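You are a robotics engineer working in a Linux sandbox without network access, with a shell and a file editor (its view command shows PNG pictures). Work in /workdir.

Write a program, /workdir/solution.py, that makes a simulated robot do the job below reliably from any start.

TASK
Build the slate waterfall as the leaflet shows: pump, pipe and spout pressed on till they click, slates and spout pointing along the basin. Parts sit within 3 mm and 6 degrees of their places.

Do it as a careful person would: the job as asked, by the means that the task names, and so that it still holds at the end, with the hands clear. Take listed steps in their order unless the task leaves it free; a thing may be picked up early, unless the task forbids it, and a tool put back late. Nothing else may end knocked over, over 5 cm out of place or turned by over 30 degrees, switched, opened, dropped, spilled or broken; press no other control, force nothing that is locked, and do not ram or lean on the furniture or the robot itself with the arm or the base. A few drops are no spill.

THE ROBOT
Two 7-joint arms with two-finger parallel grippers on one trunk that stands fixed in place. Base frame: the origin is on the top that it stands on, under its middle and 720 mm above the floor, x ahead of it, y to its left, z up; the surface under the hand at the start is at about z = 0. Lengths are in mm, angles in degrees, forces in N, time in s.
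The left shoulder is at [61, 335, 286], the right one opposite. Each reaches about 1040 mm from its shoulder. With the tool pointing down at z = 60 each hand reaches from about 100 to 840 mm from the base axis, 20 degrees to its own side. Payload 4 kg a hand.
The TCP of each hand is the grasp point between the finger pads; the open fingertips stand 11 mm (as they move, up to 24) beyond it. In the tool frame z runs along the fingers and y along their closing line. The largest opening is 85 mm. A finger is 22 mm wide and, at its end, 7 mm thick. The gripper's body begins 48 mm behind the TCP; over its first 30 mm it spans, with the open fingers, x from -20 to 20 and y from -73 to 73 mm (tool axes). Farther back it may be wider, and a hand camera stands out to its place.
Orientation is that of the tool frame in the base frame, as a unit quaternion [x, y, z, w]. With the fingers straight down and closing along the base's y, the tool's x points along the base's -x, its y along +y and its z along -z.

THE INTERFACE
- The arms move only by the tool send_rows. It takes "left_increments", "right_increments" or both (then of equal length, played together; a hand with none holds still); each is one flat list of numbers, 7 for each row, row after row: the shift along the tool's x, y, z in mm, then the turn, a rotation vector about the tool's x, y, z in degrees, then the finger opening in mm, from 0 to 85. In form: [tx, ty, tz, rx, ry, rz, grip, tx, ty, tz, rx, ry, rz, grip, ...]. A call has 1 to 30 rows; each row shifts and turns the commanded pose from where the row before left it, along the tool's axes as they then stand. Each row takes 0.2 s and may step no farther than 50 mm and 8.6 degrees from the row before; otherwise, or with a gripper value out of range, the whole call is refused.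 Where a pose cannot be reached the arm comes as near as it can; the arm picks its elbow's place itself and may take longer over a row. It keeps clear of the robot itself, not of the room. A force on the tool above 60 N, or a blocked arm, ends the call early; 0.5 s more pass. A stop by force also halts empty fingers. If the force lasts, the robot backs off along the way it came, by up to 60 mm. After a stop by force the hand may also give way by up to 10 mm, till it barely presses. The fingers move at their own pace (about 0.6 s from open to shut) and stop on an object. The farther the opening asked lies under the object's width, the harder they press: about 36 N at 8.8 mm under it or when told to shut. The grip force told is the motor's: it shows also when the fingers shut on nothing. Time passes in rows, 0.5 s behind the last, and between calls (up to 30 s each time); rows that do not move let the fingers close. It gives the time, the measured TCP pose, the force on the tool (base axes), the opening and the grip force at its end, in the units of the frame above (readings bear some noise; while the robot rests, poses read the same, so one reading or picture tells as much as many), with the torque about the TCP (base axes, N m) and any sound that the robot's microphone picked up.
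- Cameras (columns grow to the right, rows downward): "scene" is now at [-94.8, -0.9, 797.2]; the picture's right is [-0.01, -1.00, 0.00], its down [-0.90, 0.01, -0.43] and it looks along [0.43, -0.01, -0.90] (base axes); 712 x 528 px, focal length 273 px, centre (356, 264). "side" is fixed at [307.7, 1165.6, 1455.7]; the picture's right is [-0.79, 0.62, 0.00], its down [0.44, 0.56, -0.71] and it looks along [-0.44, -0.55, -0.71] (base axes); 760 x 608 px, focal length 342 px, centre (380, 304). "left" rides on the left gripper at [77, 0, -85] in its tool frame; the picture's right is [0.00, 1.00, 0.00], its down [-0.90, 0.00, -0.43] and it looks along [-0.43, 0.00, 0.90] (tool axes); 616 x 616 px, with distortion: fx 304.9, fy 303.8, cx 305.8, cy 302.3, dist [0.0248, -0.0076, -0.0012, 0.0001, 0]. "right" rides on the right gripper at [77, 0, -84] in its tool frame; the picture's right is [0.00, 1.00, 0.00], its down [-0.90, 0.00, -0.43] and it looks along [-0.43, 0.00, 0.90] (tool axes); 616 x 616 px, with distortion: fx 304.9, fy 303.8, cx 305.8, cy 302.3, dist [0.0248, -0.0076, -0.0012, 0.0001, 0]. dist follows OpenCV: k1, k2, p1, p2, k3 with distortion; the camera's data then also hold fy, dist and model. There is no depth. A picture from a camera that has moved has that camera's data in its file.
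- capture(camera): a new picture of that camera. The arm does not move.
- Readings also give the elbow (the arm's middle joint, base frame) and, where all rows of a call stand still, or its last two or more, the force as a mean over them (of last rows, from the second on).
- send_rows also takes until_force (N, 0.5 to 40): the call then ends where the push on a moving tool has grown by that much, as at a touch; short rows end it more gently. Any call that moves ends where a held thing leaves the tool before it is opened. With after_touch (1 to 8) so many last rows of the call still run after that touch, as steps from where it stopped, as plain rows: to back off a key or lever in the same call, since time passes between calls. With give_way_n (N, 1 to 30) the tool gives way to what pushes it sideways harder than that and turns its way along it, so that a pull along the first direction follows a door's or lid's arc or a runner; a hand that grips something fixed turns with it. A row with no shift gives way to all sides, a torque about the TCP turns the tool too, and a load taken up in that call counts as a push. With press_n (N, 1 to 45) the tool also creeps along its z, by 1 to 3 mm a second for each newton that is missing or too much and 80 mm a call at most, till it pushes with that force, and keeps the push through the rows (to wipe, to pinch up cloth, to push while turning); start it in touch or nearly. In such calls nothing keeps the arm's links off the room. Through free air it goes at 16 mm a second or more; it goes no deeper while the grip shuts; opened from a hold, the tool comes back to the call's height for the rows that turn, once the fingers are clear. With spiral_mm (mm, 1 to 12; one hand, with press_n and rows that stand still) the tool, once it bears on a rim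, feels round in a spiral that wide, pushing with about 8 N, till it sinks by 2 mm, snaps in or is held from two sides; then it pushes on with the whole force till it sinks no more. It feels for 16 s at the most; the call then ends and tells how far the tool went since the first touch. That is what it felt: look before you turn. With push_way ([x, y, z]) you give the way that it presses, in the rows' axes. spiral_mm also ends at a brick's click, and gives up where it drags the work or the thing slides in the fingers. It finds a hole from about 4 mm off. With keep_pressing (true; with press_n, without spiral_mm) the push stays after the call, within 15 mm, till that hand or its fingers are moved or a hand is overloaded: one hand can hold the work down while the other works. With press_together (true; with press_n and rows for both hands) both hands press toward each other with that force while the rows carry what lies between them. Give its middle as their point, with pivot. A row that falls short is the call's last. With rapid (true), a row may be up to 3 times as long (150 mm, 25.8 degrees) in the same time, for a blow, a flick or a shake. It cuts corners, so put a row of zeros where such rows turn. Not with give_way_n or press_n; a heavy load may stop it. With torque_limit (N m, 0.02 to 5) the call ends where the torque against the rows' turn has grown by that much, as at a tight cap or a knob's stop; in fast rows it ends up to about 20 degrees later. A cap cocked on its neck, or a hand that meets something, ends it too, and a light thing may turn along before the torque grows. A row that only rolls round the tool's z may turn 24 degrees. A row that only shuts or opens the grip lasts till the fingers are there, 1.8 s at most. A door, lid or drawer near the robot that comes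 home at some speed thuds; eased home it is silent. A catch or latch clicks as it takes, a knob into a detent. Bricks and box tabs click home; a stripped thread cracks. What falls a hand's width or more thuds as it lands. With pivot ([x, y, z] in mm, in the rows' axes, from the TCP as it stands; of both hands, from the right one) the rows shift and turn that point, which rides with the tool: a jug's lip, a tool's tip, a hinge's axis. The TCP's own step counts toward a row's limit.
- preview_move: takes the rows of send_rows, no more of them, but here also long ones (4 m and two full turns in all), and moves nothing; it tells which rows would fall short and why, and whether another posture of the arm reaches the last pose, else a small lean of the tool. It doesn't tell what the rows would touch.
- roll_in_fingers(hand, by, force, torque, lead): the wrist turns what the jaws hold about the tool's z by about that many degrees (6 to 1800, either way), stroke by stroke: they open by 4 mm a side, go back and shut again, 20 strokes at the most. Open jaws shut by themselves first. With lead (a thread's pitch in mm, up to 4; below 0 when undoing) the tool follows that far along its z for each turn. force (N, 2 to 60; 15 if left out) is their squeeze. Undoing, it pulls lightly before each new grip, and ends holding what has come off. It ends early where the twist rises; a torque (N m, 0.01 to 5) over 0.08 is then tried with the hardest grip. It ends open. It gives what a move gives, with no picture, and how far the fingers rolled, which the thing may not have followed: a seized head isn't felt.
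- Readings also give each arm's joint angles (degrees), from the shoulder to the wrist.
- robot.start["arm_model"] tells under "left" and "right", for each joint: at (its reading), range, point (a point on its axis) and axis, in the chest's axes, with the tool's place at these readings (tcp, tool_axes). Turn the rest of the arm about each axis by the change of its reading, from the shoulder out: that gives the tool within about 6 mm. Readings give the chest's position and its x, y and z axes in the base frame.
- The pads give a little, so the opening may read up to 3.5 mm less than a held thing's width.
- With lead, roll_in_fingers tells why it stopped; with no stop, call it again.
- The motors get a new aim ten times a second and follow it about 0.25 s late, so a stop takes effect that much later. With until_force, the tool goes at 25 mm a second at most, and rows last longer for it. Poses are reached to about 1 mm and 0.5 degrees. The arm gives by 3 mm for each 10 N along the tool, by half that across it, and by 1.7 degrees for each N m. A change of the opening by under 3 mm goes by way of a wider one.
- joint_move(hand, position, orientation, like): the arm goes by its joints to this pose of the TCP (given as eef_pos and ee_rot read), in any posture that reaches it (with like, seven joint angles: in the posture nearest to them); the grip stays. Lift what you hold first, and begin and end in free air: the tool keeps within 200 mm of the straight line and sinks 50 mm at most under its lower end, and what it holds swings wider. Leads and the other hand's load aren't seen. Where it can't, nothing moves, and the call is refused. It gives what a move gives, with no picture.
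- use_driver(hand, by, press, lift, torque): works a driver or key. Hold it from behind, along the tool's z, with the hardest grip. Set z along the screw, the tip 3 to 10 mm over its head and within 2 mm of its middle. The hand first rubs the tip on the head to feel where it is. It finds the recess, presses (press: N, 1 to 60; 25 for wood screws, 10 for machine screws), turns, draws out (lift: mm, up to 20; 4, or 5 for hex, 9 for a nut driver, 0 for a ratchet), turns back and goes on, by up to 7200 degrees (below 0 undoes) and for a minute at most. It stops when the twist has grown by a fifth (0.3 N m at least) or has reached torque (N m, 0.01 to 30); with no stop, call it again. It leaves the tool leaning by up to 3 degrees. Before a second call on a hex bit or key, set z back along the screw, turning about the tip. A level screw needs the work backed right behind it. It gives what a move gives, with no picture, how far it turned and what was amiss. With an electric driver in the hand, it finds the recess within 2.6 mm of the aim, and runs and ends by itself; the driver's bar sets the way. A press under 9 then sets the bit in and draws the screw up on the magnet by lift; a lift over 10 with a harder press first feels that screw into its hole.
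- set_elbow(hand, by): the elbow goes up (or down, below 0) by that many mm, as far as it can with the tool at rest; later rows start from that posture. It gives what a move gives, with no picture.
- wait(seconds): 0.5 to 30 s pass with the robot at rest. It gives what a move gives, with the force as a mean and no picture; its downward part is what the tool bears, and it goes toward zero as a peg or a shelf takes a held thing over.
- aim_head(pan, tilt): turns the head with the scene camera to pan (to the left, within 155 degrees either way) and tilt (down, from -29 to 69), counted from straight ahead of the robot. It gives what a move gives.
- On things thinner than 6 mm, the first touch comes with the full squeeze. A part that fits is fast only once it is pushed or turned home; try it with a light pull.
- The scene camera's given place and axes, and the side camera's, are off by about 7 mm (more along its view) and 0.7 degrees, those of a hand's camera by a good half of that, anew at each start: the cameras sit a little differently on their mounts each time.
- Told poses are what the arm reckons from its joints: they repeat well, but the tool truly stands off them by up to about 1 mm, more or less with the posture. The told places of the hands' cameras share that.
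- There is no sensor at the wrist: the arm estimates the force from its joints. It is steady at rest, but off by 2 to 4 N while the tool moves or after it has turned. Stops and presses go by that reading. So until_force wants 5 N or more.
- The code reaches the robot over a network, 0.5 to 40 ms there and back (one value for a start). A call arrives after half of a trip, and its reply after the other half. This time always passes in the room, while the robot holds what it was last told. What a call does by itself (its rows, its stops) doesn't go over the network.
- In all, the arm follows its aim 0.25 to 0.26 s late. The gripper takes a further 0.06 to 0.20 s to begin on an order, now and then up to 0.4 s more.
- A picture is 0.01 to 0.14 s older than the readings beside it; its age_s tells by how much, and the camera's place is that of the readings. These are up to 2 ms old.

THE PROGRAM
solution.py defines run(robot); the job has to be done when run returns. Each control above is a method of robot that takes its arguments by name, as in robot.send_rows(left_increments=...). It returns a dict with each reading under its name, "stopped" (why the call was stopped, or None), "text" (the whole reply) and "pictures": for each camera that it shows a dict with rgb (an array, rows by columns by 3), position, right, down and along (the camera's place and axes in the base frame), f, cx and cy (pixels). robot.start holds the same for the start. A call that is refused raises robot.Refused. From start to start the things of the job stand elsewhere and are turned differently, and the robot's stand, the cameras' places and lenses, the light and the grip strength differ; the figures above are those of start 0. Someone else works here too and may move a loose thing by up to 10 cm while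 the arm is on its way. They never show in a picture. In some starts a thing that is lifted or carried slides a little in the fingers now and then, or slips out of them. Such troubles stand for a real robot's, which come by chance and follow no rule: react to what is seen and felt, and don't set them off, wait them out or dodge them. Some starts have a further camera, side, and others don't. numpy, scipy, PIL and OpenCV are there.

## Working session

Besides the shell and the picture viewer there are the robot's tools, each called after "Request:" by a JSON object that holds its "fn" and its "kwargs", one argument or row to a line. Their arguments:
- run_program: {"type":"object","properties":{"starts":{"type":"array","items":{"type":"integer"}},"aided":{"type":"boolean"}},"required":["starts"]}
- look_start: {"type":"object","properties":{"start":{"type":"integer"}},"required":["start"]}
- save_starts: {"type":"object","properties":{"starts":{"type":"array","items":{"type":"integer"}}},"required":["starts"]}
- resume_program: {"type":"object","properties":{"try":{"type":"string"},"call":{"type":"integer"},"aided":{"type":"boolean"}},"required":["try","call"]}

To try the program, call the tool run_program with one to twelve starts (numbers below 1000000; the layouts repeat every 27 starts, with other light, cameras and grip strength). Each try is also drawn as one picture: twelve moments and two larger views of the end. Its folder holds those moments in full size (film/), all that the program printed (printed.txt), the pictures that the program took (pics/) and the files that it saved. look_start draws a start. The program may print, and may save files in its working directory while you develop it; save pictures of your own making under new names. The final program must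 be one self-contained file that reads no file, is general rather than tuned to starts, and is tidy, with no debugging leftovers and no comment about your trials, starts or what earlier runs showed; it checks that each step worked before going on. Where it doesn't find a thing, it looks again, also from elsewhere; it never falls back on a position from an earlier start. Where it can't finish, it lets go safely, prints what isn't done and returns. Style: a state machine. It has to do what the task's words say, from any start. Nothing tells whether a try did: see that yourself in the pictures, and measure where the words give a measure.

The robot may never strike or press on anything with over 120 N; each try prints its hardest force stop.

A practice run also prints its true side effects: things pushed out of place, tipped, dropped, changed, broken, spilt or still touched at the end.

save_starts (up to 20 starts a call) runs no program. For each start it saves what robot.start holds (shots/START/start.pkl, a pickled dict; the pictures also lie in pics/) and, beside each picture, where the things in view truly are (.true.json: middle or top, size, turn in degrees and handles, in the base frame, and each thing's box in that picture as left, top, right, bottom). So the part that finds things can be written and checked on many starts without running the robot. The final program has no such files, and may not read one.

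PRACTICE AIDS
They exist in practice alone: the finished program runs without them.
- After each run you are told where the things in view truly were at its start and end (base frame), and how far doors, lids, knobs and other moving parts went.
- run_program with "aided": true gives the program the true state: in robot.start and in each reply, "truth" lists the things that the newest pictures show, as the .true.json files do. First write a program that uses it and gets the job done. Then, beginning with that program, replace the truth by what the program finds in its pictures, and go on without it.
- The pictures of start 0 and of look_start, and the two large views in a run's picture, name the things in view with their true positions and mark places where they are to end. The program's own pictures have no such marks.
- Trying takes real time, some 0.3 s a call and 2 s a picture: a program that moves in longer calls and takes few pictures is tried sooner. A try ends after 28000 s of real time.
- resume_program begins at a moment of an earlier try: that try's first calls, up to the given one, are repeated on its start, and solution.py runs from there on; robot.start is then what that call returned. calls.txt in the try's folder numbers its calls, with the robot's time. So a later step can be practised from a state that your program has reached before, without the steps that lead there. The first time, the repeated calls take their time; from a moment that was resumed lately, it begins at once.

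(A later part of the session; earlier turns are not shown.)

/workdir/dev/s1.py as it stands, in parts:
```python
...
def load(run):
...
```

```bash
cd /workdir; grep -vE '^    #' runs/032_start1051/trace.txt | cut -c1-170; cat src/*.py > solution.py; md5sum solution.py; grep -nE "open\(|pickle|truth|import os|start [0-9]" solution.py
```

```text
LOCATE filter block #0 t=0 cpu=2 real=1
      sighting filter block 0.57 [195.3, 105.6, 19.0] yaw 171.3 tilt 64.4
PLAN filter block #4 t=290 cpu=4 real=13
      plan filter block left aside 1 cost 3.5 w 36 open 54.0 tool [11.8, 0.0, 14.0] yaw 180.0 tilt 140.0
PICK filter block #4 t=290 cpu=7 real=16
      held 0.84 moved [-0.2, -0.0, 0.3, 0.0, -0.0, -0.0]
SET_DOWN filter block #12 t=304 cpu=8 real=35
      held 0.91 moved [-0.1, 0.0, -0.1, 0.0, 0.0, -0.0]
CHOOSE filter block #24 t=327 cpu=10 real=72
LOCATE filter block #24 t=327 cpu=10 real=72
      sighting filter block 0.78 [247.7, 303.9, 31.1] yaw 89.3 tilt 1.6
PLAN filter block #31 t=342 cpu=12 real=92
      plan filter block right aside 0 cost 1.0 w 36 open 54.0 tool [2.3, 0.0, 20.1] yaw 180.0 tilt 170.0
PICK filter block #31 t=342 cpu=13 real=93
      held 0.97 moved [-0.2, -0.2, -0.0, 0.0, -0.0, 0.1]
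CARRY filter block #45 t=372 cpu=15 real=127
AIM filter block #47 t=375 cpu=15 real=133
      held 0.95 moved [-0.8, -0.0, 4.1, -0.0, -0.0, 0.1]
      held 0.97 moved [-0.0, -0.0, -0.0, -0.0, -0.0, 0.0]
      held 0.95 moved [-0.0, -0.0, -0.0, 0.0, -0.0, 0.0]
      basin True [347.5, 110.1, 11.1] yaw -90.1 tilt 0.0
      goal-seat [0.0, 0.0, 0.0, 0.0, -0.0, 0.0]
LOWER filter block #52 t=379 cpu=16 real=144
      held 0.92 moved [0.0, -0.0, 0.0, -0.0, 0.0, 0.0]
      held 0.98 moved [0.0, 0.0, 0.0, -0.0, 0.0, 0.0]
      left 0.5
RELEASE filter block #58 t=386 cpu=17 real=159
VERIFY filter block #60 t=389 cpu=17 real=164
      basin True [347.4, 110.5, 11.5] yaw -90.0 tilt 0.0
      in place filter block True [-0.4, -0.4, 0.1, 0.2, -0.0, 0.4]
CHOOSE filter block #64 t=395 cpu=20 real=180
LOCATE pipe #64 t=395 cpu=20 real=180
!! stopped by harness
!! t=395 pics=16 cpu=20 real=180
af09a10de47ab8c1c82fcf5bb884fb0b  solution.py
1622:    def joint_open(self):
```

Request:
{"fn": "run_program", "kwargs": {
  "starts": [2025,2026,2030,2031,2034,2037,2041,2044,2047,2048,2049,2051]
}}

```text
start 2025: the program ran to its end; ended at 1033 s after 511 calls; force stops 0; side effects: none; picture: runs/033_start2025/film.png
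truly, at the start (base frame, mm): filter block middle [170.0, 216.0, 17.0], turned 37.0 degrees; basin grate middle [402.0, 345.0, 22.0], turned -90.0 degrees; long slate middle [165.0, -147.0, 10.0], turned 76.0 degrees; medium slate middle [347.0, -188.0, 21.0], turned -90.0 degrees; short slate middle [452.0, -408.0, 19.0], turned -100.0 degrees; potted button fern middle [382.0, -280.0, 56.0], turned 154.0 degrees; potted button fern middle [277.0, -441.0, 41.0], turned -25.0 degrees; water pump middle [214.0, 379.0, 30.0], turned -105.0 degrees; riser pipe middle [272.0, 415.0, 75.0], turned -90.0 degrees; brass spout middle [440.0, -184.0, 24.0], turned -21.0 degrees; waterfall basin middle [347.0, 110.0, 38.0], turned -90.0 degrees; wooden shirt tray middle [565.0, -25.0, 609.0], turned -90.0 degrees; folded yellow t-shirt middle [566.0, -25.0, 616.0], turned -91.0 degrees; slate waterfall board middle [347.0, 25.0, 16.0], turned -90.0 degrees; folded yellow t-shirt middle [568.0, -28.0, 637.0], turned -89.0 degrees; slate waterfall leaflet middle [602.0, -115.0, 133.0], turned -90.0 degrees
truly, at the end (base frame, mm): basin grate middle [347.0, 109.0, 70.0], turned -90.0 degrees; long slate middle [365.0, 121.0, 91.0], turned -90.0 degrees; medium slate middle [365.0, 137.0, 112.0], turned -90.0 degrees; short slate middle [365.0, 153.0, 134.0], turned -90.0 degrees; potted button fern middle [307.0, 168.0, 83.0], turned -95.0 degrees; potted button fern middle [306.0, 48.0, 83.0], turned 86.0 degrees; brass spout middle [365.0, 151.0, 177.0], turned -90.0 degrees; plant guide card middle [-76.0, -781.0, 109.0], turned -158.0 degrees; clip jar lid middle [-126.0, -865.0, 159.0], turned to 220.0 degrees (shut 0.0, open 220.0); planting stick middle [-17.0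, -879.0, 159.0], turned -158.0 degrees; crumpled paper towel middle [-58.0, -876.0, 129.0], turned -168.0 degrees; clip jar middle [-40.0, -868.0, 123.0], turned 88.0 degrees; paper napkin middle [-95.0, -808.0, 40.0], its own corners [[-15.0, -719.0, 40.0], [-185.0, -727.0, 40.0], [-176.0, -897.0, 40.0], [-6.0, -888.0, 40.0]], 100% lying open; kitchen scale middle [270.0, 670.0, 169.0], turned -90.0 degrees; plastic beaker middle [-221.0, -844.0, 81.0], turned 180.0 degrees; saucers drawer middle [205.0, 759.0, 15.0], slid to 0.0 (shut 0.0, open 270.0)
truly, parts that move: dial turns from 0 (shut) to 355 (open) degrees: 0 at the start, 0 to 0 on the way, 0 at the end; clip jar lid turns from 0 (shut) to 220 (open) degrees: 220 at the start, 220 to 220 on the way, 220 at the end; kitchen scale tare button slides from 0 (shut) to 2 (open) mm: -0 at the start, -0 to -0 on the way, -0 at the end; saucers drawer slides from 0 (shut) to 270 (open) mm: 0 at the start, 0 to 0 on the way, 0 at the end; clip jar lid turns from 0 (shut) to 220 (open) degrees: 220 at the start, 220 to 220 on the way, 220 at the end; clip jar lid turns from 0 (shut) to 220 (open) degrees: 220 at the start, 220 to 220 on the way, 220 at the end
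PICK: the pipe did not sit well in the fingers
The waterfall is built.

start 2026: the program ran to its end; ended at 936 s after 470 calls; force stops 0; side effects: none; picture: runs/033_start2026/film.png
truly, at the start (base frame, mm): filter block middle [248.0, 327.0, 27.0], turned -56.0 degrees; basin grate middle [402.0, 345.0, 22.0], turned -90.0 degrees; long slate middle [263.0, -205.0, 20.0], turned -90.0 degrees; medium slate middle [188.0, -369.0, 18.0], turned 165.0 degrees; short slate middle [437.0, -388.0, 21.0], turned 83.0 degrees; potted button fern middle [170.0, -127.0, 46.0], turned 176.0 degrees; potted button fern middle [165.0, -225.0, 46.0], turned 51.0 degrees; water pump middle [177.0, 314.0, 20.0], turned -164.0 degrees; riser pipe middle [272.0, 415.0, 75.0], turned -90.0 degrees; brass spout middle [343.0, -260.0, 24.0], turned 164.0 degrees; wooden shirt tray middle [565.0, -25.0, 609.0], turned -90.0 degrees; waterfall basin middle [347.0, 110.0, 38.0], turned -90.0 degrees; slate waterfall leaflet middle [602.0, -115.0, 133.0], turned -90.0 degrees; slate waterfall board middle [347.0, 25.0, 16.0], turned -90.0 degrees; yellow t-shirt middle [610.0, 279.0, 32.0], its own corners (two of the hem, then the upper outer ends) [[531.0, 275.0, 1.0], [603.0, 283.0, 1.0], [659.0, 181.0, 1.0], [555.0, 356.0, 1.0]], the middle of its top edge [694.0, 257.0, 5.0], 20% lying open
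truly, at the end (base frame, mm): filter block middle [365.0, 122.0, 35.0], turned -90.0 degrees; basin grate middle [348.0, 109.0, 70.0], turned -90.0 degrees; long slate middle [365.0, 120.0, 91.0], turned -90.0 degrees; medium slate middle [365.0, 137.0, 112.0], turned -90.0 degrees; short slate middle [365.0, 153.0, 134.0], turned -90.0 degrees; potted button fern middle [308.0, 48.0, 83.0], turned 147.0 degrees; potted button fern middle [308.0, 168.0, 83.0], turned -93.0 degrees; water pump middle [365.0, 165.0, 38.0], turned -90.0 degrees; riser pipe middle [365.0, 165.0, 111.0], turned 145.0 degrees; brass spout middle [365.0, 151.0, 177.0], turned -90.0 degrees; plant guide card middle [-76.0, -781.0, 109.0], turned -158.0 degrees; long tweezers middle [-28.0, -879.0, 165.0], turned -159.0 degrees; planting stick middle [-17.0, -879.0, 159.0], turned -158.0 degrees; clip jar clip middle [29.0, -870.0, 162.0], turned to 150.0 degrees (shut 0.0, open 150.0); clip jar middle [-40.0, -868.0, 123.0], turned 88.0 degrees; paper napkin middle [-95.0, -808.0, 40.0], its own corners [[-15.0, -719.0, 40.0], [-185.0, -727.0, 40.0], [-176.0, -897.0, 40.0], [-6.0, -888.0, 40.0]], 100% lying open
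truly, parts that move: dial turns from 0 (shut) to 355 (open) degrees: 0 at the start, 0 to 0 on the way, 0 at the end; clip jar lid turns from 0 (shut) to 220 (open) degrees: 220 at the start, 220 to 220 on the way, 220 at the end; clip jar clip turns from 0 (shut) to 150 (open) degrees: 150 at the start, 150 to 150 on the way, 150 at the end; kitchen scale tare button slides from 0 (shut) to 2 (open) mm: -0 at the start, -0 to -0 on the way, -0 at the end; saucers drawer slides from 0 (shut) to 270 (open) mm: 0 at the start, 0 to 0 on the way, 0 at the end
PICK: the medium slate slipped out of the fingers
The waterfall is built.

start 2030: the program ran to its end; ended at 859 s after 426 calls; force stops 0; side effects: none; picture: runs/033_start2030/film.png
truly, at the start (base frame, mm): filter block middle [460.0, 175.0, 27.0], turned 156.0 degrees; basin grate middle [402.0, 345.0, 22.0], turned -90.0 degrees; long slate middle [263.0, -205.0, 20.0], turned -90.0 degrees; medium slate middle [165.0, -134.0, 11.0], turned -76.0 degrees; short slate middle [412.0, -159.0, 21.0], turned -81.0 degrees; potted button fern middle [262.0, -417.0, 46.0], turned 114.0 degrees; potted button fern middle [434.0, -374.0, 56.0], turned -85.0 degrees; water pump middle [163.0, 276.0, 20.0], turned -70.0 degrees; riser pipe middle [272.0, 415.0, 75.0], turned -90.0 degrees; brass spout middle [462.0, -314.0, 24.0], turned 20.0 degrees; wooden shirt tray middle [565.0, -25.0, 609.0], turned -90.0 degrees; waterfall basin middle [347.0, 110.0, 38.0], turned -90.0 degrees; folded yellow t-shirt middle [566.0, -25.0, 616.0], turned -91.0 degrees; folded yellow t-shirt middle [568.0, -28.0, 637.0], turned -89.0 degrees; slate waterfall leaflet middle [602.0, -115.0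, 133.0], turned -90.0 degrees; slate waterfall board middle [347.0, 25.0, 16.0], turned -90.0 degrees
truly, at the end (base frame, mm): basin grate middle [348.0, 109.0, 70.0], turned -90.0 degrees; long slate middle [365.0, 121.0, 91.0], turned -90.0 degrees; medium slate middle [366.0, 137.0, 112.0], turned -90.0 degrees; short slate middle [365.0, 154.0, 134.0], turned -90.0 degrees; potted button fern middle [308.0, 48.0, 83.0], turned -149.0 degrees; potted button fern middle [308.0, 168.0, 83.0], turned 109.0 degrees; riser pipe middle [365.0, 165.0, 111.0], turned 139.0 degrees; brass spout middle [365.0, 151.0, 177.0], turned -91.0 degrees; plant guide card middle [-76.0, -781.0, 109.0], turned -158.0 degrees; long tweezers middle [-28.0, -879.0, 165.0], turned -159.0 degrees; planting stick middle [-17.0, -879.0, 159.0], turned -158.0 degrees; clip jar middle [-40.0, -868.0, 123.0], turned 88.0 degrees; paper napkin middle [-95.0, -808.0, 40.0], its own corners [[-15.0, -719.0, 40.0], [-185.0, -727.0, 40.0], [-176.0, -897.0, 40.0], [-6.0, -888.0, 40.0]], 100% lying open; kitchen scale middle [270.0, 670.0, 169.0], turned -90.0 degrees; plastic beaker middle [-221.0, -844.0, 81.0], turned 180.0 degrees; saucers drawer middle [205.0, 759.0, 15.0], slid to 0.0 (shut 0.0, open 270.0)
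truly, parts that move: dial turns from 0 (shut) to 355 (open) degrees: 0 at the start, 0 to 0 on the way, 0 at the end; clip jar lid turns from 0 (shut) to 220 (open) degrees: 220 at the start, 220 to 220 on the way, 220 at the end; kitchen scale tare button slides from 0 (shut) to 2 (open) mm: -0 at the start, -0 to -0 on the way, -0 at the end; saucers drawer slides from 0 (shut) to 270 (open) mm: 0 at the start, 0 to 0 on the way, 0 at the end
The waterfall is built.

start 2031: the program ran to its end; ended at 951 s after 464 calls; force stops 0; side effects: none; picture: runs/033_start2031/film.png
truly, at the start (base frame, mm): filter block middle [166.0, 232.0, 17.0], turned -173.0 degrees; basin grate middle [402.0, 345.0, 22.0], turned -90.0 degrees; long slate middle [263.0, -205.0, 20.0], turned -90.0 degrees; medium slate middle [415.0, -216.0, 21.0], turned 59.0 degrees; short slate middle [167.0, 15.0, 11.0], turned 60.0 degrees; potted button fern middle [184.0, -76.0, 46.0], turned 65.0 degrees; potted button fern middle [190.0, -318.0, 46.0], turned -158.0 degrees; water pump middle [178.0, 290.0, 20.0], turned 76.0 degrees; riser pipe middle [272.0, 415.0, 75.0], turned -90.0 degrees; brass spout middle [427.0, -373.0, 24.0], turned 55.0 degrees; waterfall basin middle [347.0, 110.0, 38.0], turned -90.0 degrees; wooden shirt tray middle [565.0, -25.0, 609.0], turned -90.0 degrees; folded yellow t-shirt middle [566.0, -25.0, 616.0], turned -91.0 degrees; folded yellow t-shirt middle [568.0, -28.0, 637.0], turned -89.0 degrees; slate waterfall board middle [347.0, 25.0, 16.0], turned -90.0 degrees; slate waterfall leaflet middle [601.0, -160.0, 133.0], turned -90.0 degrees
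truly, at the end (base frame, mm): filter block middle [366.0, 121.0, 35.0], turned -90.0 degrees; basin grate middle [347.0, 109.0, 70.0], turned -90.0 degrees; long slate middle [365.0, 122.0, 91.0], turned -90.0 degrees; medium slate middle [365.0, 139.0, 112.0], turned -90.0 degrees; short slate middle [366.0, 153.0, 134.0], turned -90.0 degrees; potted button fern middle [307.0, 168.0, 83.0], turned 148.0 degrees; potted button fern middle [306.0, 48.0, 83.0], turned -168.0 degrees; water pump middle [365.0, 165.0, 38.0], turned 90.0 degrees; riser pipe middle [365.0, 165.0, 111.0], turned 139.0 degrees; brass spout middle [365.0, 151.0, 177.0], turned -90.0 degrees; plant guide card middle [-75.0, -781.0, 109.0], turned -158.0 degrees; clip jar lid middle [-125.0, -865.0, 159.0], turned to 220.0 degrees (shut 0.0, open 220.0); long tweezers middle [-28.0, -879.0, 165.0], turned -159.0 degrees; planting stick middle [-17.0, -879.0, 159.0], turned -158.0 degrees; clip jar clip middle [29.0, -870.0, 162.0], turned to 150.0 degrees (shut 0.0, open 150.0); crumpled paper towel middle [-57.0, -876.0, 129.0], turned -168.0 degrees
truly, parts that move: dial turns from 0 (shut) to 355 (open) degrees: 0 at the start, 0 to 0 on the way, 0 at the end; clip jar lid turns from 0 (shut) to 220 (open) degrees: 220 at the start, 220 to 220 on the way, 220 at the end; clip jar clip turns from 0 (shut) to 150 (open) degrees: 150 at the start, 150 to 150 on the way, 150 at the end; kitchen scale tare button slides from 0 (shut) to 2 (open) mm: -0 at the start, -0 to -0 on the way, -0 at the end; saucers drawer slides from 0 (shut) to 270 (open) mm: 0 at the start, 0 to 0 on the way, 0 at the end
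PICK: the medium slate does not show where it was
The waterfall is built.

start 2034: the program ran to its end; ended at 1088 s after 520 calls; force stops 0; side effects: none; picture: runs/033_start2034/film.png
truly, at the start (base frame, mm): filter block middle [459.0, 217.0, 27.0], turned 122.0 degrees; basin grate middle [402.0, 345.0, 22.0], turned -90.0 degrees; long slate middle [347.0, -290.0, 20.0], turned -174.0 degrees; medium slate middle [347.0, -188.0, 21.0], turned -90.0 degrees; short slate middle [203.0, -328.0, 20.0], turned -122.0 degrees; potted button fern middle [167.0, -121.0, 46.0], turned -42.0 degrees; potted button fern middle [366.0, -415.0, 46.0], turned 53.0 degrees; riser pipe middle [272.0, 415.0, 75.0], turned -90.0 degrees; brass spout middle [284.0, -401.0, 14.0], turned 129.0 degrees; waterfall basin middle [347.0, 110.0, 38.0], turned -90.0 degrees; slate waterfall board middle [347.0, 25.0, 16.0], turned -90.0 degrees; slate waterfall leaflet middle [602.0, -115.0, 133.0], turned -90.0 degrees; yellow t-shirt middle [610.0, 279.0, 32.0], its own corners (two of the hem, then the upper outer ends) [[531.0, 275.0, 1.0], [603.0, 283.0, 1.0], [659.0, 181.0, 1.0], [555.0, 356.0, 1.0]], the middle of its top edge [694.0, 257.0, 5.0], 20% lying open; wooden shirt tray middle [565.0, -25.0, 609.0], turned -90.0 degrees; folded yellow t-shirt middle [566.0, -25.0, 616.0], turned -91.0 degrees; folded yellow t-shirt middle [568.0, -28.0, 637.0], turned -89.0 degrees
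truly, at the end (base frame, mm): filter block middle [365.0, 122.0, 35.0], turned 90.0 degrees; basin grate middle [348.0, 109.0, 70.0], turned -90.0 degrees; long slate middle [364.0, 121.0, 91.0], turned -90.0 degrees; medium slate middle [365.0, 138.0, 112.0], turned -90.0 degrees; short slate middle [366.0, 154.0, 134.0], turned -90.0 degrees; potted button fern middle [308.0, 48.0, 83.0], turned -81.0 degrees; potted button fern middle [308.0, 168.0, 83.0], turned -73.0 degrees; riser pipe middle [365.0, 165.0, 111.0], turned -167.0 degrees; brass spout middle [365.0, 151.0, 177.0], turned -92.0 degrees; plant guide card middle [-75.0, -781.0, 109.0], turned -158.0 degrees; clip jar lid middle [-125.0, -865.0, 159.0], turned to 220.0 degrees (shut 0.0, open 220.0); long tweezers middle [-28.0, -879.0, 165.0], turned -159.0 degrees; planting stick middle [-17.0, -879.0, 159.0], turned -158.0 degrees; crumpled paper towel middle [-57.0, -876.0, 129.0], turned -168.0 degrees; clip jar middle [-39.0, -868.0, 123.0], turned 88.0 degrees; paper napkin middle [-95.0, -808.0, 40.0], its own corners [[-15.0, -719.0, 40.0], [-184.0, -728.0, 40.0], [-175.0, -897.0, 40.0], [-6.0, -888.0, 40.0]], 100% lying open
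truly, parts that move: kitchen scale tare button slides from 0 (shut) to 2 (open) mm: -0 at the start, -0 to -0 on the way, -0 at the end; dial turns from 0 (shut) to 355 (open) degrees: 0 at the start, 0 to 0 on the way, 0 at the end; clip jar lid turns from 0 (shut) to 220 (open) degrees: 220 at the start, 220 to 220 on the way, 220 at the end; saucers drawer slides from 0 (shut) to 270 (open) mm: 0 at the start, 0 to 0 on the way, 0 at the end
The waterfall is built.

start 2037: the program ran to its end; ended at 927 s after 457 calls; force stops 0; side effects: none; picture: runs/033_start2037/film.png
truly, at the start (base frame, mm): filter block middle [767.0, -184.0, -23.0], turned -106.0 degrees; basin grate middle [945.0, -402.0, -18.0], turned -180.0 degrees; long slate middle [323.0, -170.0, -25.0], turned 158.0 degrees; medium slate middle [658.0, -173.0, -29.0], turned -15.0 degrees; short slate middle [413.0, -385.0, -19.0], turned -14.0 degrees; potted button fern middle [184.0, -337.0, 6.0], turned 18.0 degrees; potted button fern middle [295.0, -445.0, 16.0], turned 167.0 degrees; water pump middle [688.0, -469.0, -10.0], turned -88.0 degrees; riser pipe middle [1015.0, -272.0, 35.0], turned -180.0 degrees; brass spout middle [311.0, -313.0, -16.0], turned -65.0 degrees; slate waterfall leaflet middle [485.0, -602.0, 93.0], turned -180.0 degrees; plant guide card middle [-171.0, -383.0, 69.0], turned 82.0 degrees; slate waterfall board middle [625.0, -347.0, -24.0], turned -180.0 degrees
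truly, at the end (base frame, mm): filter block middle [723.0, -365.0, -5.0], turned -180.0 degrees; basin grate middle [709.0, -348.0, 30.0], turned -180.0 degrees; long slate middle [721.0, -364.0, 51.0], turned -180.0 degrees; medium slate middle [737.0, -365.0, 72.0], turned -180.0 degrees; short slate middle [754.0, -364.0, 94.0], turned -180.0 degrees; potted button fern middle [769.0, -307.0, 43.0], turned 109.0 degrees; potted button fern middle [648.0, -308.0, 43.0], turned -154.0 degrees; water pump middle [765.0, -365.0, -2.0], turned 0.0 degrees; riser pipe middle [765.0, -365.0, 71.0], turned 168.0 degrees; brass spout middle [751.0, -365.0, 137.0], turned -180.0 degrees; slate waterfall leaflet middle [485.0, -602.0, 93.0], turned -180.0 degrees; slate waterfall board middle [625.0, -347.0, -24.0], turned -180.0 degrees
truly, parts that move: dial turns from 0 (shut) to 355 (open) degrees: 0 at the start, 0 to 0 on the way, 0 at the end; kitchen scale tare button slides from 0 (shut) to 2 (open) mm: -0 at the start, -0 to -0 on the way, -0 at the end; saucers drawer slides from 0 (shut) to 270 (open) mm: 0 at the start, 0 to 0 on the way, 0 at the end
CARRY: the spout slipped out of the fingers
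The waterfall is built.

start 2041: the program ran to its end; ended at 1035 s after 525 calls; force stops 0; side effects: none; picture: runs/033_start2041/film.png
truly, at the start (base frame, mm): filter block middle [225.0, 445.0, 27.0], turned 92.0 degrees; basin grate middle [402.0, 345.0, 22.0], turned -90.0 degrees; long slate middle [263.0, -205.0, 20.0], turned -90.0 degrees; medium slate middle [347.0, -188.0, 21.0], turned -90.0 degrees; short slate middle [466.0, 162.0, 21.0], turned 101.0 degrees; potted button fern middle [445.0, -349.0, 56.0], turned -48.0 degrees; potted button fern middle [466.0, -92.0, 56.0], turned -151.0 degrees; water pump middle [212.0, 317.0, 30.0], turned 89.0 degrees; riser pipe middle [272.0, 415.0, 75.0], turned -90.0 degrees; brass spout middle [323.0, -406.0, 14.0], turned 135.0 degrees; waterfall basin middle [347.0, 110.0, 38.0], turned -90.0 degrees; slate waterfall board middle [347.0, 25.0, 16.0], turned -90.0 degrees; dial middle [560.0, 600.0, 208.0], turned to 0.0 degrees (shut 0.0, open 355.0); slate waterfall leaflet middle [602.0, -115.0, 133.0], turned -90.0 degrees; kitchen timer middle [560.0, 600.0, 177.0], turned -90.0 degrees; kitchen scale middle [270.0, 670.0, 169.0], turned -90.0 degrees
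truly, at the end (base frame, mm): filter block middle [366.0, 122.0, 35.0], turned -90.0 degrees; basin grate middle [348.0, 109.0, 70.0], turned -90.0 degrees; long slate middle [365.0, 120.0, 91.0], turned -90.0 degrees; medium slate middle [365.0, 137.0, 112.0], turned -90.0 degrees; short slate middle [365.0, 154.0, 134.0], turned -90.0 degrees; potted button fern middle [308.0, 48.0, 83.0], turned -14.0 degrees; potted button fern middle [308.0, 168.0, 83.0], turned -113.0 degrees; water pump middle [365.0, 165.0, 38.0], turned 90.0 degrees; riser pipe middle [365.0, 165.0, 111.0], turned -163.0 degrees; brass spout middle [365.0, 151.0, 177.0], turned -90.0 degrees; plant guide card middle [-76.0, -781.0, 109.0], turned -158.0 degrees; clip jar middle [-40.0, -868.0, 123.0], turned 88.0 degrees; paper napkin middle [-95.0, -808.0, 40.0], its own corners [[-15.0, -719.0, 40.0], [-185.0, -727.0, 40.0], [-176.0, -897.0, 40.0], [-6.0, -888.0, 40.0]], 100% lying open; kitchen scale middle [270.0, 670.0, 169.0], turned -90.0 degrees; saucers drawer middle [205.0, 759.0, 15.0], slid to 0.0 (shut 0.0, open 270.0)
truly, parts that move: dial turns from 0 (shut) to 355 (open) degrees: 0 at the start, 0 to 0 on the way, 0 at the end; clip jar lid turns from 0 (shut) to 220 (open) degrees: 220 at the start, 220 to 220 on the way, 220 at the end; kitchen scale tare button slides from 0 (shut) to 2 (open) mm: -0 at the start, -0 to -0 on the way, -0 at the end; saucers drawer slides from 0 (shut) to 270 (open) mm: 0 at the start, 0 to 0 on the way, 0 at the end
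the spout is not on its seat
The waterfall is built.

start 2044: the program ran to its end; ended at 851 s after 435 calls; force stops 0; side effects: none; picture: runs/033_start2044/film.png
truly, at the start (base frame, mm): filter block middle [225.0, 332.0, 27.0], turned -170.0 degrees; basin grate middle [402.0, 345.0, 22.0], turned -90.0 degrees; long slate middle [263.0, -205.0, 20.0], turned -90.0 degrees; medium slate middle [347.0, -188.0, 21.0], turned -90.0 degrees; short slate middle [449.0, -97.0, 21.0], turned 121.0 degrees; potted button fern middle [222.0, -384.0, 56.0], turned -126.0 degrees; potted button fern middle [367.0, -350.0, 56.0], turned -90.0 degrees; water pump middle [165.0, -32.0, 20.0], turned 100.0 degrees; riser pipe middle [272.0, 415.0, 75.0], turned -90.0 degrees; brass spout middle [459.0, 50.0, 24.0], turned 157.0 degrees; wooden shirt tray middle [565.0, -25.0, 609.0], turned -90.0 degrees; folded yellow t-shirt middle [566.0, -25.0, 616.0], turned -91.0 degrees; waterfall basin middle [347.0, 110.0, 38.0], turned -90.0 degrees; folded yellow t-shirt middle [568.0, -28.0, 637.0], turned -89.0 degrees; slate waterfall leaflet middle [602.0, -115.0, 133.0], turned -90.0 degrees; slate waterfall board middle [347.0, 25.0, 16.0], turned -90.0 degrees
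truly, at the end (base frame, mm): filter block middle [366.0, 122.0, 35.0], turned -90.0 degrees; basin grate middle [348.0, 109.0, 70.0], turned -90.0 degrees; long slate middle [365.0, 121.0, 91.0], turned -90.0 degrees; medium slate middle [366.0, 138.0, 112.0], turned -90.0 degrees; short slate middle [366.0, 153.0, 134.0], turned -90.0 degrees; potted button fern middle [309.0, 169.0, 83.0], turned 9.0 degrees; potted button fern middle [308.0, 48.0, 83.0], turned -94.0 degrees; water pump middle [365.0, 165.0, 38.0], turned 90.0 degrees; riser pipe middle [365.0, 165.0, 111.0], turned 142.0 degrees; brass spout middle [365.0, 151.0, 177.0], turned -90.0 degrees; plant guide card middle [-76.0, -781.0, 109.0], turned -158.0 degrees; clip jar lid middle [-126.0, -865.0, 159.0], turned to 220.0 degrees (shut 0.0, open 220.0); long tweezers middle [-28.0, -879.0, 165.0], turned -159.0 degrees; planting stick middle [-17.0, -879.0, 159.0], turned -158.0 degrees; clip jar clip middle [29.0, -870.0, 162.0], turned to 150.0 degrees (shut 0.0, open 150.0); crumpled paper towel middle [-58.0, -876.0, 129.0], turned -168.0 degrees
truly, parts that move: dial turns from 0 (shut) to 355 (open) degrees: 0 at the start, 0 to 0 on the way, 0 at the end; clip jar lid turns from 0 (shut) to 220 (open) degrees: 220 at the start, 220 to 220 on the way, 220 at the end; clip jar clip turns from 0 (shut) to 150 (open) degrees: 150 at the start, 150 to 150 on the way, 150 at the end; kitchen scale tare button slides from 0 (shut) to 2 (open) mm: -0 at the start, -0 to -0 on the way, -0 at the end; saucers drawer slides from 0 (shut) to 270 (open) mm: 0 at the start, 0 to 0 on the way, 0 at the end
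The waterfall is built.

start 2047: the program ran to its end; ended at 829 s after 435 calls; force stops 0; side effects: none; picture: runs/033_start2047/film.png
truly, at the start (base frame, mm): filter block middle [729.0, -457.0, -13.0], turned 23.0 degrees; basin grate middle [945.0, -402.0, -18.0], turned -180.0 degrees; long slate middle [396.0, -263.0, -20.0], turned -180.0 degrees; medium slate middle [413.0, -347.0, -19.0], turned -180.0 degrees; short slate middle [550.0, -389.0, -19.0], turned 94.0 degrees; potted button fern middle [248.0, -225.0, 16.0], turned 90.0 degrees; potted button fern middle [258.0, -447.0, 16.0], turned -174.0 degrees; water pump middle [756.0, -164.0, -20.0], turned -165.0 degrees; riser pipe middle [1015.0, -272.0, 35.0], turned -180.0 degrees; brass spout middle [384.0, -163.0, -26.0], turned 67.0 degrees; slate waterfall board middle [625.0, -347.0, -24.0], turned -180.0 degrees; plant guide card middle [-171.0, -383.0, 69.0], turned 82.0 degrees; slate waterfall leaflet middle [485.0, -602.0, 93.0], turned -180.0 degrees; waterfall basin middle [710.0, -347.0, -2.0], turned -180.0 degrees
truly, at the end (base frame, mm): filter block middle [723.0, -365.0, -5.0], turned 0.0 degrees; basin grate middle [710.0, -347.0, 30.0], turned 180.0 degrees; long slate middle [721.0, -364.0, 51.0], turned 180.0 degrees; medium slate middle [738.0, -364.0, 72.0], turned 180.0 degrees; short slate middle [754.0, -365.0, 94.0], turned -180.0 degrees; potted button fern middle [770.0, -307.0, 43.0], turned 176.0 degrees; potted button fern middle [649.0, -307.0, 43.0], turned -151.0 degrees; water pump middle [765.0, -365.0, -2.0], turned 180.0 degrees; riser pipe middle [765.0, -365.0, 71.0], turned 168.0 degrees; brass spout middle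 [751.0, -365.0, 137.0], turned -180.0 degrees; slate waterfall leaflet middle [485.0, -602.0, 93.0], turned -180.0 degrees; slate waterfall board middle [625.0, -347.0, -24.0], turned -180.0 degrees
truly, parts that move: dial turns from 0 (shut) to 355 (open) degrees: 0 at the start, 0 to 0 on the way, 0 at the end; kitchen scale tare button slides from 0 (shut) to 2 (open) mm: -0 at the start, -0 to -0 on the way, -0 at the end
CARRY: the pump slipped out of the fingers
PICK: the short slate slipped out of the fingers
CARRY: the short slate slipped out of the fingers
The waterfall is built.

start 2048: the program ran to its end; ended at 1115 s after 515 calls; force stops 0; side effects: none; picture: runs/033_start2048/film.png
truly, at the start (base frame, mm): filter block middle [181.0, 209.0, 17.0], turned -120.0 degrees; basin grate middle [402.0, 345.0, 22.0], turned -90.0 degrees; long slate middle [263.0, -205.0, 20.0], turned -90.0 degrees; medium slate middle [383.0, -211.0, 21.0], turned 102.0 degrees; short slate middle [433.0, -99.0, 21.0], turned -82.0 degrees; potted button fern middle [410.0, -418.0, 46.0], turned 117.0 degrees; potted button fern middle [158.0, -358.0, 24.0], turned 110.0 degrees; water pump middle [183.0, 417.0, 25.0], turned -75.0 degrees; riser pipe middle [272.0, 415.0, 75.0], turned -90.0 degrees; brass spout middle [193.0, -241.0, 14.0], turned -64.0 degrees; slate waterfall leaflet middle [602.0, -115.0, 133.0], turned -90.0 degrees; waterfall basin middle [347.0, 110.0, 38.0], turned -90.0 degrees; wooden shirt tray middle [565.0, -25.0, 609.0], turned -90.0 degrees; folded yellow t-shirt middle [566.0, -25.0, 616.0], turned -91.0 degrees; slate waterfall board middle [347.0, 25.0, 16.0], turned -90.0 degrees; folded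 yellow t-shirt middle [568.0, -28.0, 637.0], turned -89.0 degrees
truly, at the end (base frame, mm): filter block middle [365.0, 122.0, 35.0], turned -90.0 degrees; basin grate middle [348.0, 109.0, 70.0], turned -90.0 degrees; long slate middle [365.0, 121.0, 91.0], turned -90.0 degrees; medium slate middle [365.0, 138.0, 112.0], turned -90.0 degrees; short slate middle [365.0, 153.0, 134.0], turned -90.0 degrees; potted button fern middle [308.0, 169.0, 83.0], turned -7.0 degrees; potted button fern middle [308.0, 48.0, 83.0], turned -128.0 degrees; water pump middle [365.0, 165.0, 38.0], turned 90.0 degrees; riser pipe middle [365.0, 165.0, 111.0], turned 144.0 degrees; brass spout middle [365.0, 151.0, 177.0], turned -90.0 degrees; plant guide card middle [-75.0, -781.0, 109.0], turned -158.0 degrees; clip jar lid middle [-125.0, -865.0, 159.0], turned to 220.0 degrees (shut 0.0, open 220.0); long tweezers middle [-28.0, -879.0, 165.0], turned -159.0 degrees; planting stick middle [-17.0, -879.0, 159.0], turned -158.0 degrees; crumpled paper towel middle [-57.0, -876.0, 129.0], turned -168.0 degrees; clip jar middle [-39.0, -868.0, 123.0], turned 88.0 degrees
truly, parts that move: dial turns from 0 (shut) to 355 (open) degrees: 0 at the start, 0 to 0 on the way, 0 at the end; clip jar lid turns from 0 (shut) to 220 (open) degrees: 220 at the start, 220 to 220 on the way, 220 at the end; kitchen scale tare button slides from 0 (shut) to 2 (open) mm: -0 at the start, -0 to -0 on the way, -0 at the end; saucers drawer slides from 0 (shut) to 270 (open) mm: 0 at the start, 0 to 0 on the way, 0 at the end; clip jar clip turns from 0 (shut) to 150 (open) degrees: 150 at the start, 150 to 150 on the way, 150 at the end
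The waterfall is built.

start 2049: the program ran to its end; ended at 965 s after 480 calls; force stops 0; side effects: none; picture: runs/033_start2049/film.png
truly, at the start (base frame, mm): filter block middle [189.0, 442.0, 22.0], turned -80.0 degrees; basin grate middle [402.0, 345.0, 22.0], turned -90.0 degrees; long slate middle [263.0, -205.0, 20.0], turned -90.0 degrees; medium slate middle [347.0, -188.0, 21.0], turned -90.0 degrees; short slate middle [454.0, -106.0, 21.0], turned -93.0 degrees; potted button fern middle [456.0, -350.0, 56.0], turned -27.0 degrees; potted button fern middle [189.0, -357.0, 46.0], turned -6.0 degrees; water pump middle [187.0, 256.0, 20.0], turned -95.0 degrees; riser pipe middle [272.0, 415.0, 75.0], turned -90.0 degrees; brass spout middle [362.0, -397.0, 24.0], turned -1.0 degrees; waterfall basin middle [347.0, 110.0, 38.0], turned -90.0 degrees; wooden shirt tray middle [565.0, -25.0, 609.0], turned -90.0 degrees; folded yellow t-shirt middle [566.0, -25.0, 616.0], turned -91.0 degrees; slate waterfall board middle [347.0, 25.0, 16.0], turned -90.0 degrees; slate waterfall leaflet middle [602.0, -115.0, 133.0], turned -90.0 degrees; folded yellow t-shirt middle [568.0, -28.0, 637.0], turned -89.0 degrees
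truly, at the end (base frame, mm): basin grate middle [348.0, 109.0, 70.0], turned -90.0 degrees; long slate middle [364.0, 121.0, 91.0], turned -90.0 degrees; medium slate middle [365.0, 137.0, 112.0], turned -90.0 degrees; short slate middle [365.0, 153.0, 134.0], turned -90.0 degrees; potted button fern middle [308.0, 168.0, 83.0], turned -169.0 degrees; potted button fern middle [308.0, 48.0, 83.0], turned -34.0 degrees; water pump middle [365.0, 165.0, 38.0], turned -90.0 degrees; brass spout middle [365.0, 151.0, 177.0], turned -90.0 degrees; plant guide card middle [-76.0, -781.0, 109.0], turned -158.0 degrees; planting stick middle [-17.0, -879.0, 159.0], turned -158.0 degrees; crumpled paper towel middle [-58.0, -876.0, 129.0], turned -168.0 degrees; clip jar middle [-40.0, -868.0, 123.0], turned 88.0 degrees; paper napkin middle [-95.0, -808.0, 40.0], its own corners [[-15.0, -719.0, 40.0], [-185.0, -727.0, 40.0], [-176.0, -897.0, 40.0], [-6.0, -888.0, 40.0]], 100% lying open; kitchen scale middle [270.0, 670.0, 169.0], turned -90.0 degrees; plastic beaker middle [-221.0, -844.0, 81.0], turned 180.0 degrees; saucers drawer middle [205.0, 759.0, 15.0], slid to 0.0 (shut 0.0, open 270.0)
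truly, parts that move: dial turns from 0 (shut) to 355 (open) degrees: 0 at the start, 0 to 0 on the way, 0 at the end; clip jar lid turns from 0 (shut) to 220 (open) degrees: 220 at the start, 220 to 220 on the way, 220 at the end; saucers drawer slides from 0 (shut) to 270 (open) mm: 0 at the start, 0 to 0 on the way, 0 at the end; kitchen scale tare button slides from 0 (shut) to 2 (open) mm: -0 at the start, -0 to -0 on the way, -0 at the end
The waterfall is built.

start 2051: the program ran to its end; ended at 970 s after 474 calls; force stops 0; side effects: none; picture: runs/033_start2051/film.png
truly, at the start (base frame, mm): filter block middle [242.0, 347.0, 27.0], turned -6.0 degrees; basin grate middle [402.0, 345.0, 22.0], turned -90.0 degrees; long slate middle [263.0, -205.0, 20.0], turned -90.0 degrees; medium slate middle [347.0, -188.0, 21.0], turned -90.0 degrees; short slate middle [466.0, -92.0, 21.0], turned 89.0 degrees; potted button fern middle [352.0, -437.0, 41.0], turned 47.0 degrees; potted button fern middle [465.0, -350.0, 56.0], turned 9.0 degrees; water pump middle [179.0, 294.0, 20.0], turned -63.0 degrees; riser pipe middle [272.0, 415.0, 75.0], turned -90.0 degrees; brass spout middle [245.0, -416.0, 14.0], turned 126.0 degrees; wooden shirt tray middle [565.0, -25.0, 609.0], turned -90.0 degrees; folded yellow t-shirt middle [566.0, -25.0, 616.0], turned -91.0 degrees; waterfall basin middle [347.0, 110.0, 38.0], turned -90.0 degrees; folded yellow t-shirt middle [568.0, -28.0, 637.0], turned -89.0 degrees; slate waterfall leaflet middle [602.0, -115.0, 133.0], turned -90.0 degrees; slate waterfall board middle [347.0, 25.0, 16.0], turned -90.0 degrees
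truly, at the end (base frame, mm): filter block middle [365.0, 122.0, 35.0], turned 90.0 degrees; basin grate middle [346.0, 109.0, 70.0], turned -90.0 degrees; long slate middle [365.0, 121.0, 91.0], turned -90.0 degrees; medium slate middle [365.0, 137.0, 112.0], turned -90.0 degrees; short slate middle [365.0, 154.0, 134.0], turned -90.0 degrees; potted button fern middle [306.0, 48.0, 83.0], turned 174.0 degrees; potted button fern middle [306.0, 168.0, 83.0], turned -127.0 degrees; water pump middle [365.0, 165.0, 38.0], turned -90.0 degrees; brass spout middle [365.0, 151.0, 177.0], turned -91.0 degrees; plant guide card middle [-76.0, -781.0, 109.0], turned -158.0 degrees; long tweezers middle [-28.0, -879.0, 165.0], turned -159.0 degrees; planting stick middle [-17.0, -879.0, 159.0], turned -158.0 degrees; crumpled paper towel middle [-58.0, -876.0, 129.0], turned -168.0 degrees; clip jar middle [-40.0, -868.0, 123.0], turned 88.0 degrees; paper napkin middle [-95.0, -808.0, 40.0], its own corners [[-15.0, -719.0, 40.0], [-185.0, -727.0, 40.0], [-176.0, -897.0, 40.0], [-6.0, -888.0, 40.0]], 100% lying open; kitchen scale middle [270.0, 670.0, 169.0], turned -90.0 degrees
truly, parts that move: dial turns from 0 (shut) to 355 (open) degrees: 0 at the start, 0 to 0 on the way, 0 at the end; clip jar lid turns from 0 (shut) to 220 (open) degrees: 220 at the start, 220 to 220 on the way, 220 at the end; kitchen scale tare button slides from 0 (shut) to 2 (open) mm: -0 at the start, -0 to -0 on the way, -0 at the end; saucers drawer slides from 0 (shut) to 270 (open) mm: 0 at the start, 0 to 0 on the way, 0 at the end; clip jar clip turns from 0 (shut) to 150 (open) degrees: 150 at the start, 150 to 150 on the way, 150 at the end
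The waterfall is built.
```

```bash
cd /workdir; python3 - <<'E'
import glob,json,cv2,numpy as np,itertools
out=[]
def proj(c,P):
    d=np.array(P,float)-c['position']; z=d@c['along']
    return np.c_[d@c['right']/z*c['f']+c['cx'],d@c['down']/z*c.get('fy',c['f'])+c['cy']],z
top=[(365+a,122+b,52) for a,b in((-18,-12),(18,-12),(18,12),(-18,12))]
for r in ['030_start1051','030_start1057','030_start1060','030_start1067','030_start1070','033_start2025','033_start2030','033_start2049']:
    best=None
    for f in sorted(glob.glob(f'runs/{r}/pics/*_left.png')+glob.glob(f'runs/{r}/pics/*_right.png')):
        c=json.load(open(f[:-4]+'.json')); (p,),(z,)=proj(c,[(365,122,52)])
        if 60<z<330 and 90<p[0]<526 and 90<p[1]<526:
            im=cv2.imread(f); b,g,rr=im[int(p[1])-4:int(p[1])+5,int(p[0])-4:int(p[0])+5].reshape(-1,3).mean(0)
            if b>1.6*rr+10: best=f,im,p,c
    f,im,p,c=best; A=np.array([[1.8,0,160-1.8*p[0]],[0,1.8,160-1.8*p[1]]]); t=cv2.warpAffine(im,A,(320,320),flags=cv2.INTER_CUBIC)
    for q in proj(c,top)[0]@A[:,:2].T+A[:,2]: cv2.circle(t,tuple(int(v) for v in q),2,(0,0,255),-1)
    cv2.putText(t,r[-4:],(5,18),0,.6,(0,255,255),2); out.append(t)
cv2.imwrite('/tmp/a.png',np.vstack([np.hstack(out[:4]),np.hstack(out[4:])]))
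E
md5sum solution.py runs/033_start2051/solution.py runs/030_start1070/solution.py; cat runs/030_*/printed.txt runs/033_*/printed.txt | sed 's/^[A-Z]*: the [a-z ]* \(slipped\|does not show\|did not sit\)/\1/' | sort | uniq -c; grep -l slipped runs/030_*/printed.txt runs/033_*/printed.txt | wc -l
```

```text
af09a10de47ab8c1c82fcf5bb884fb0b  solution.py
af09a10de47ab8c1c82fcf5bb884fb0b  runs/033_start2051/solution.py
af09a10de47ab8c1c82fcf5bb884fb0b  runs/030_start1070/solution.py
     24 The waterfall is built.
      1 did not sit well in the fingers
      4 does not show where it was
      9 slipped out of the fingers
      1 the spout is not on its seat
5
```

View /tmp/a.png

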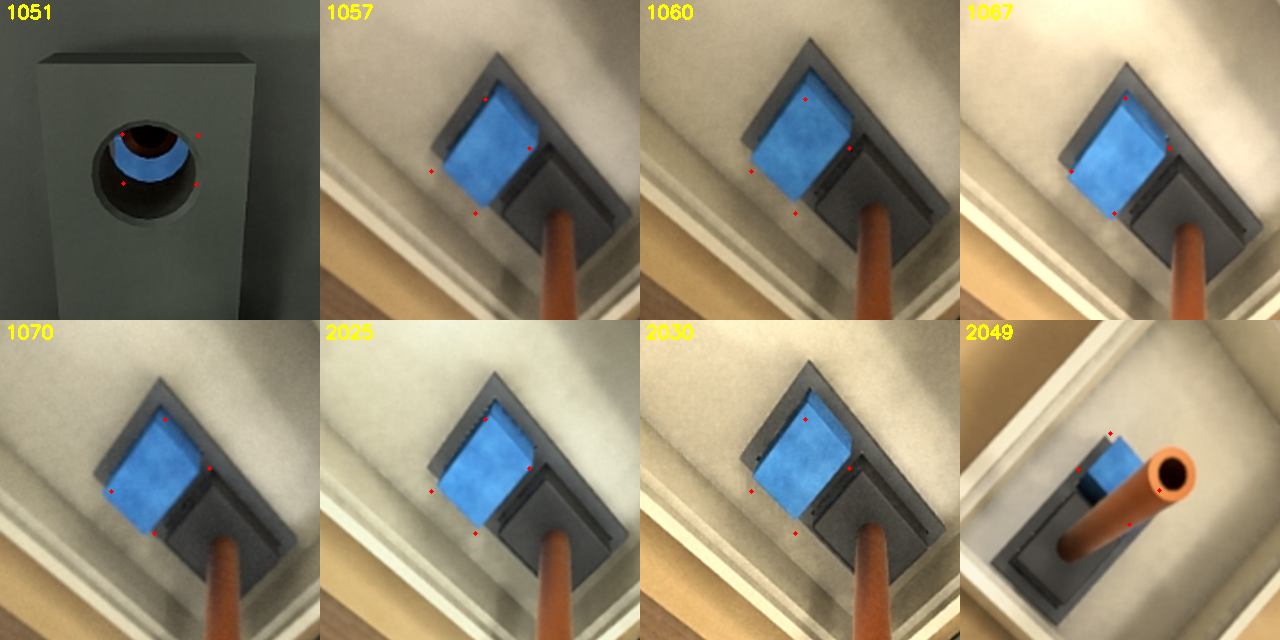

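```bash
cd /workdir; python3 - <<'E'
import glob,json,cv2,numpy as np
out=[]
for f in sorted(glob.glob('runs/030_start1051/pics/*_left.png')+glob.glob('runs/030_start1051/pics/*_right.png')):
    c=json.load(open(f[:-4]+'.json')); d=np.array((365,122,52.))-c['position']; z=d@c['along']; p=d@c['right']/z*c['f']+c['cx'],d@c['down']/z*c['f']+c['cy']
    if 60<z<330 and 90<p[0]<526 and 90<p[1]<526:
        im=cv2.imread(f); b,g,r=im[int(p[1])-4:int(p[1])+5,int(p[0])-4:int(p[0])+5].reshape(-1,3).mean(0)
        if b>1.6*r+10: out.append(cv2.warpAffine(im,np.array([[1.5,0,130-1.5*p[0]],[0,1.5,130-1.5*p[1]]]),(260,260)))
cv2.imwrite('/tmp/a.png',np.hstack(out[-5:-1]))
E
```

```text
(no output)
```

View /tmp/a.png

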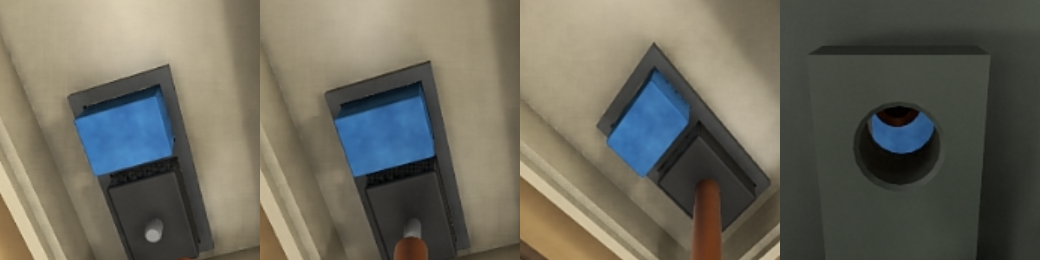

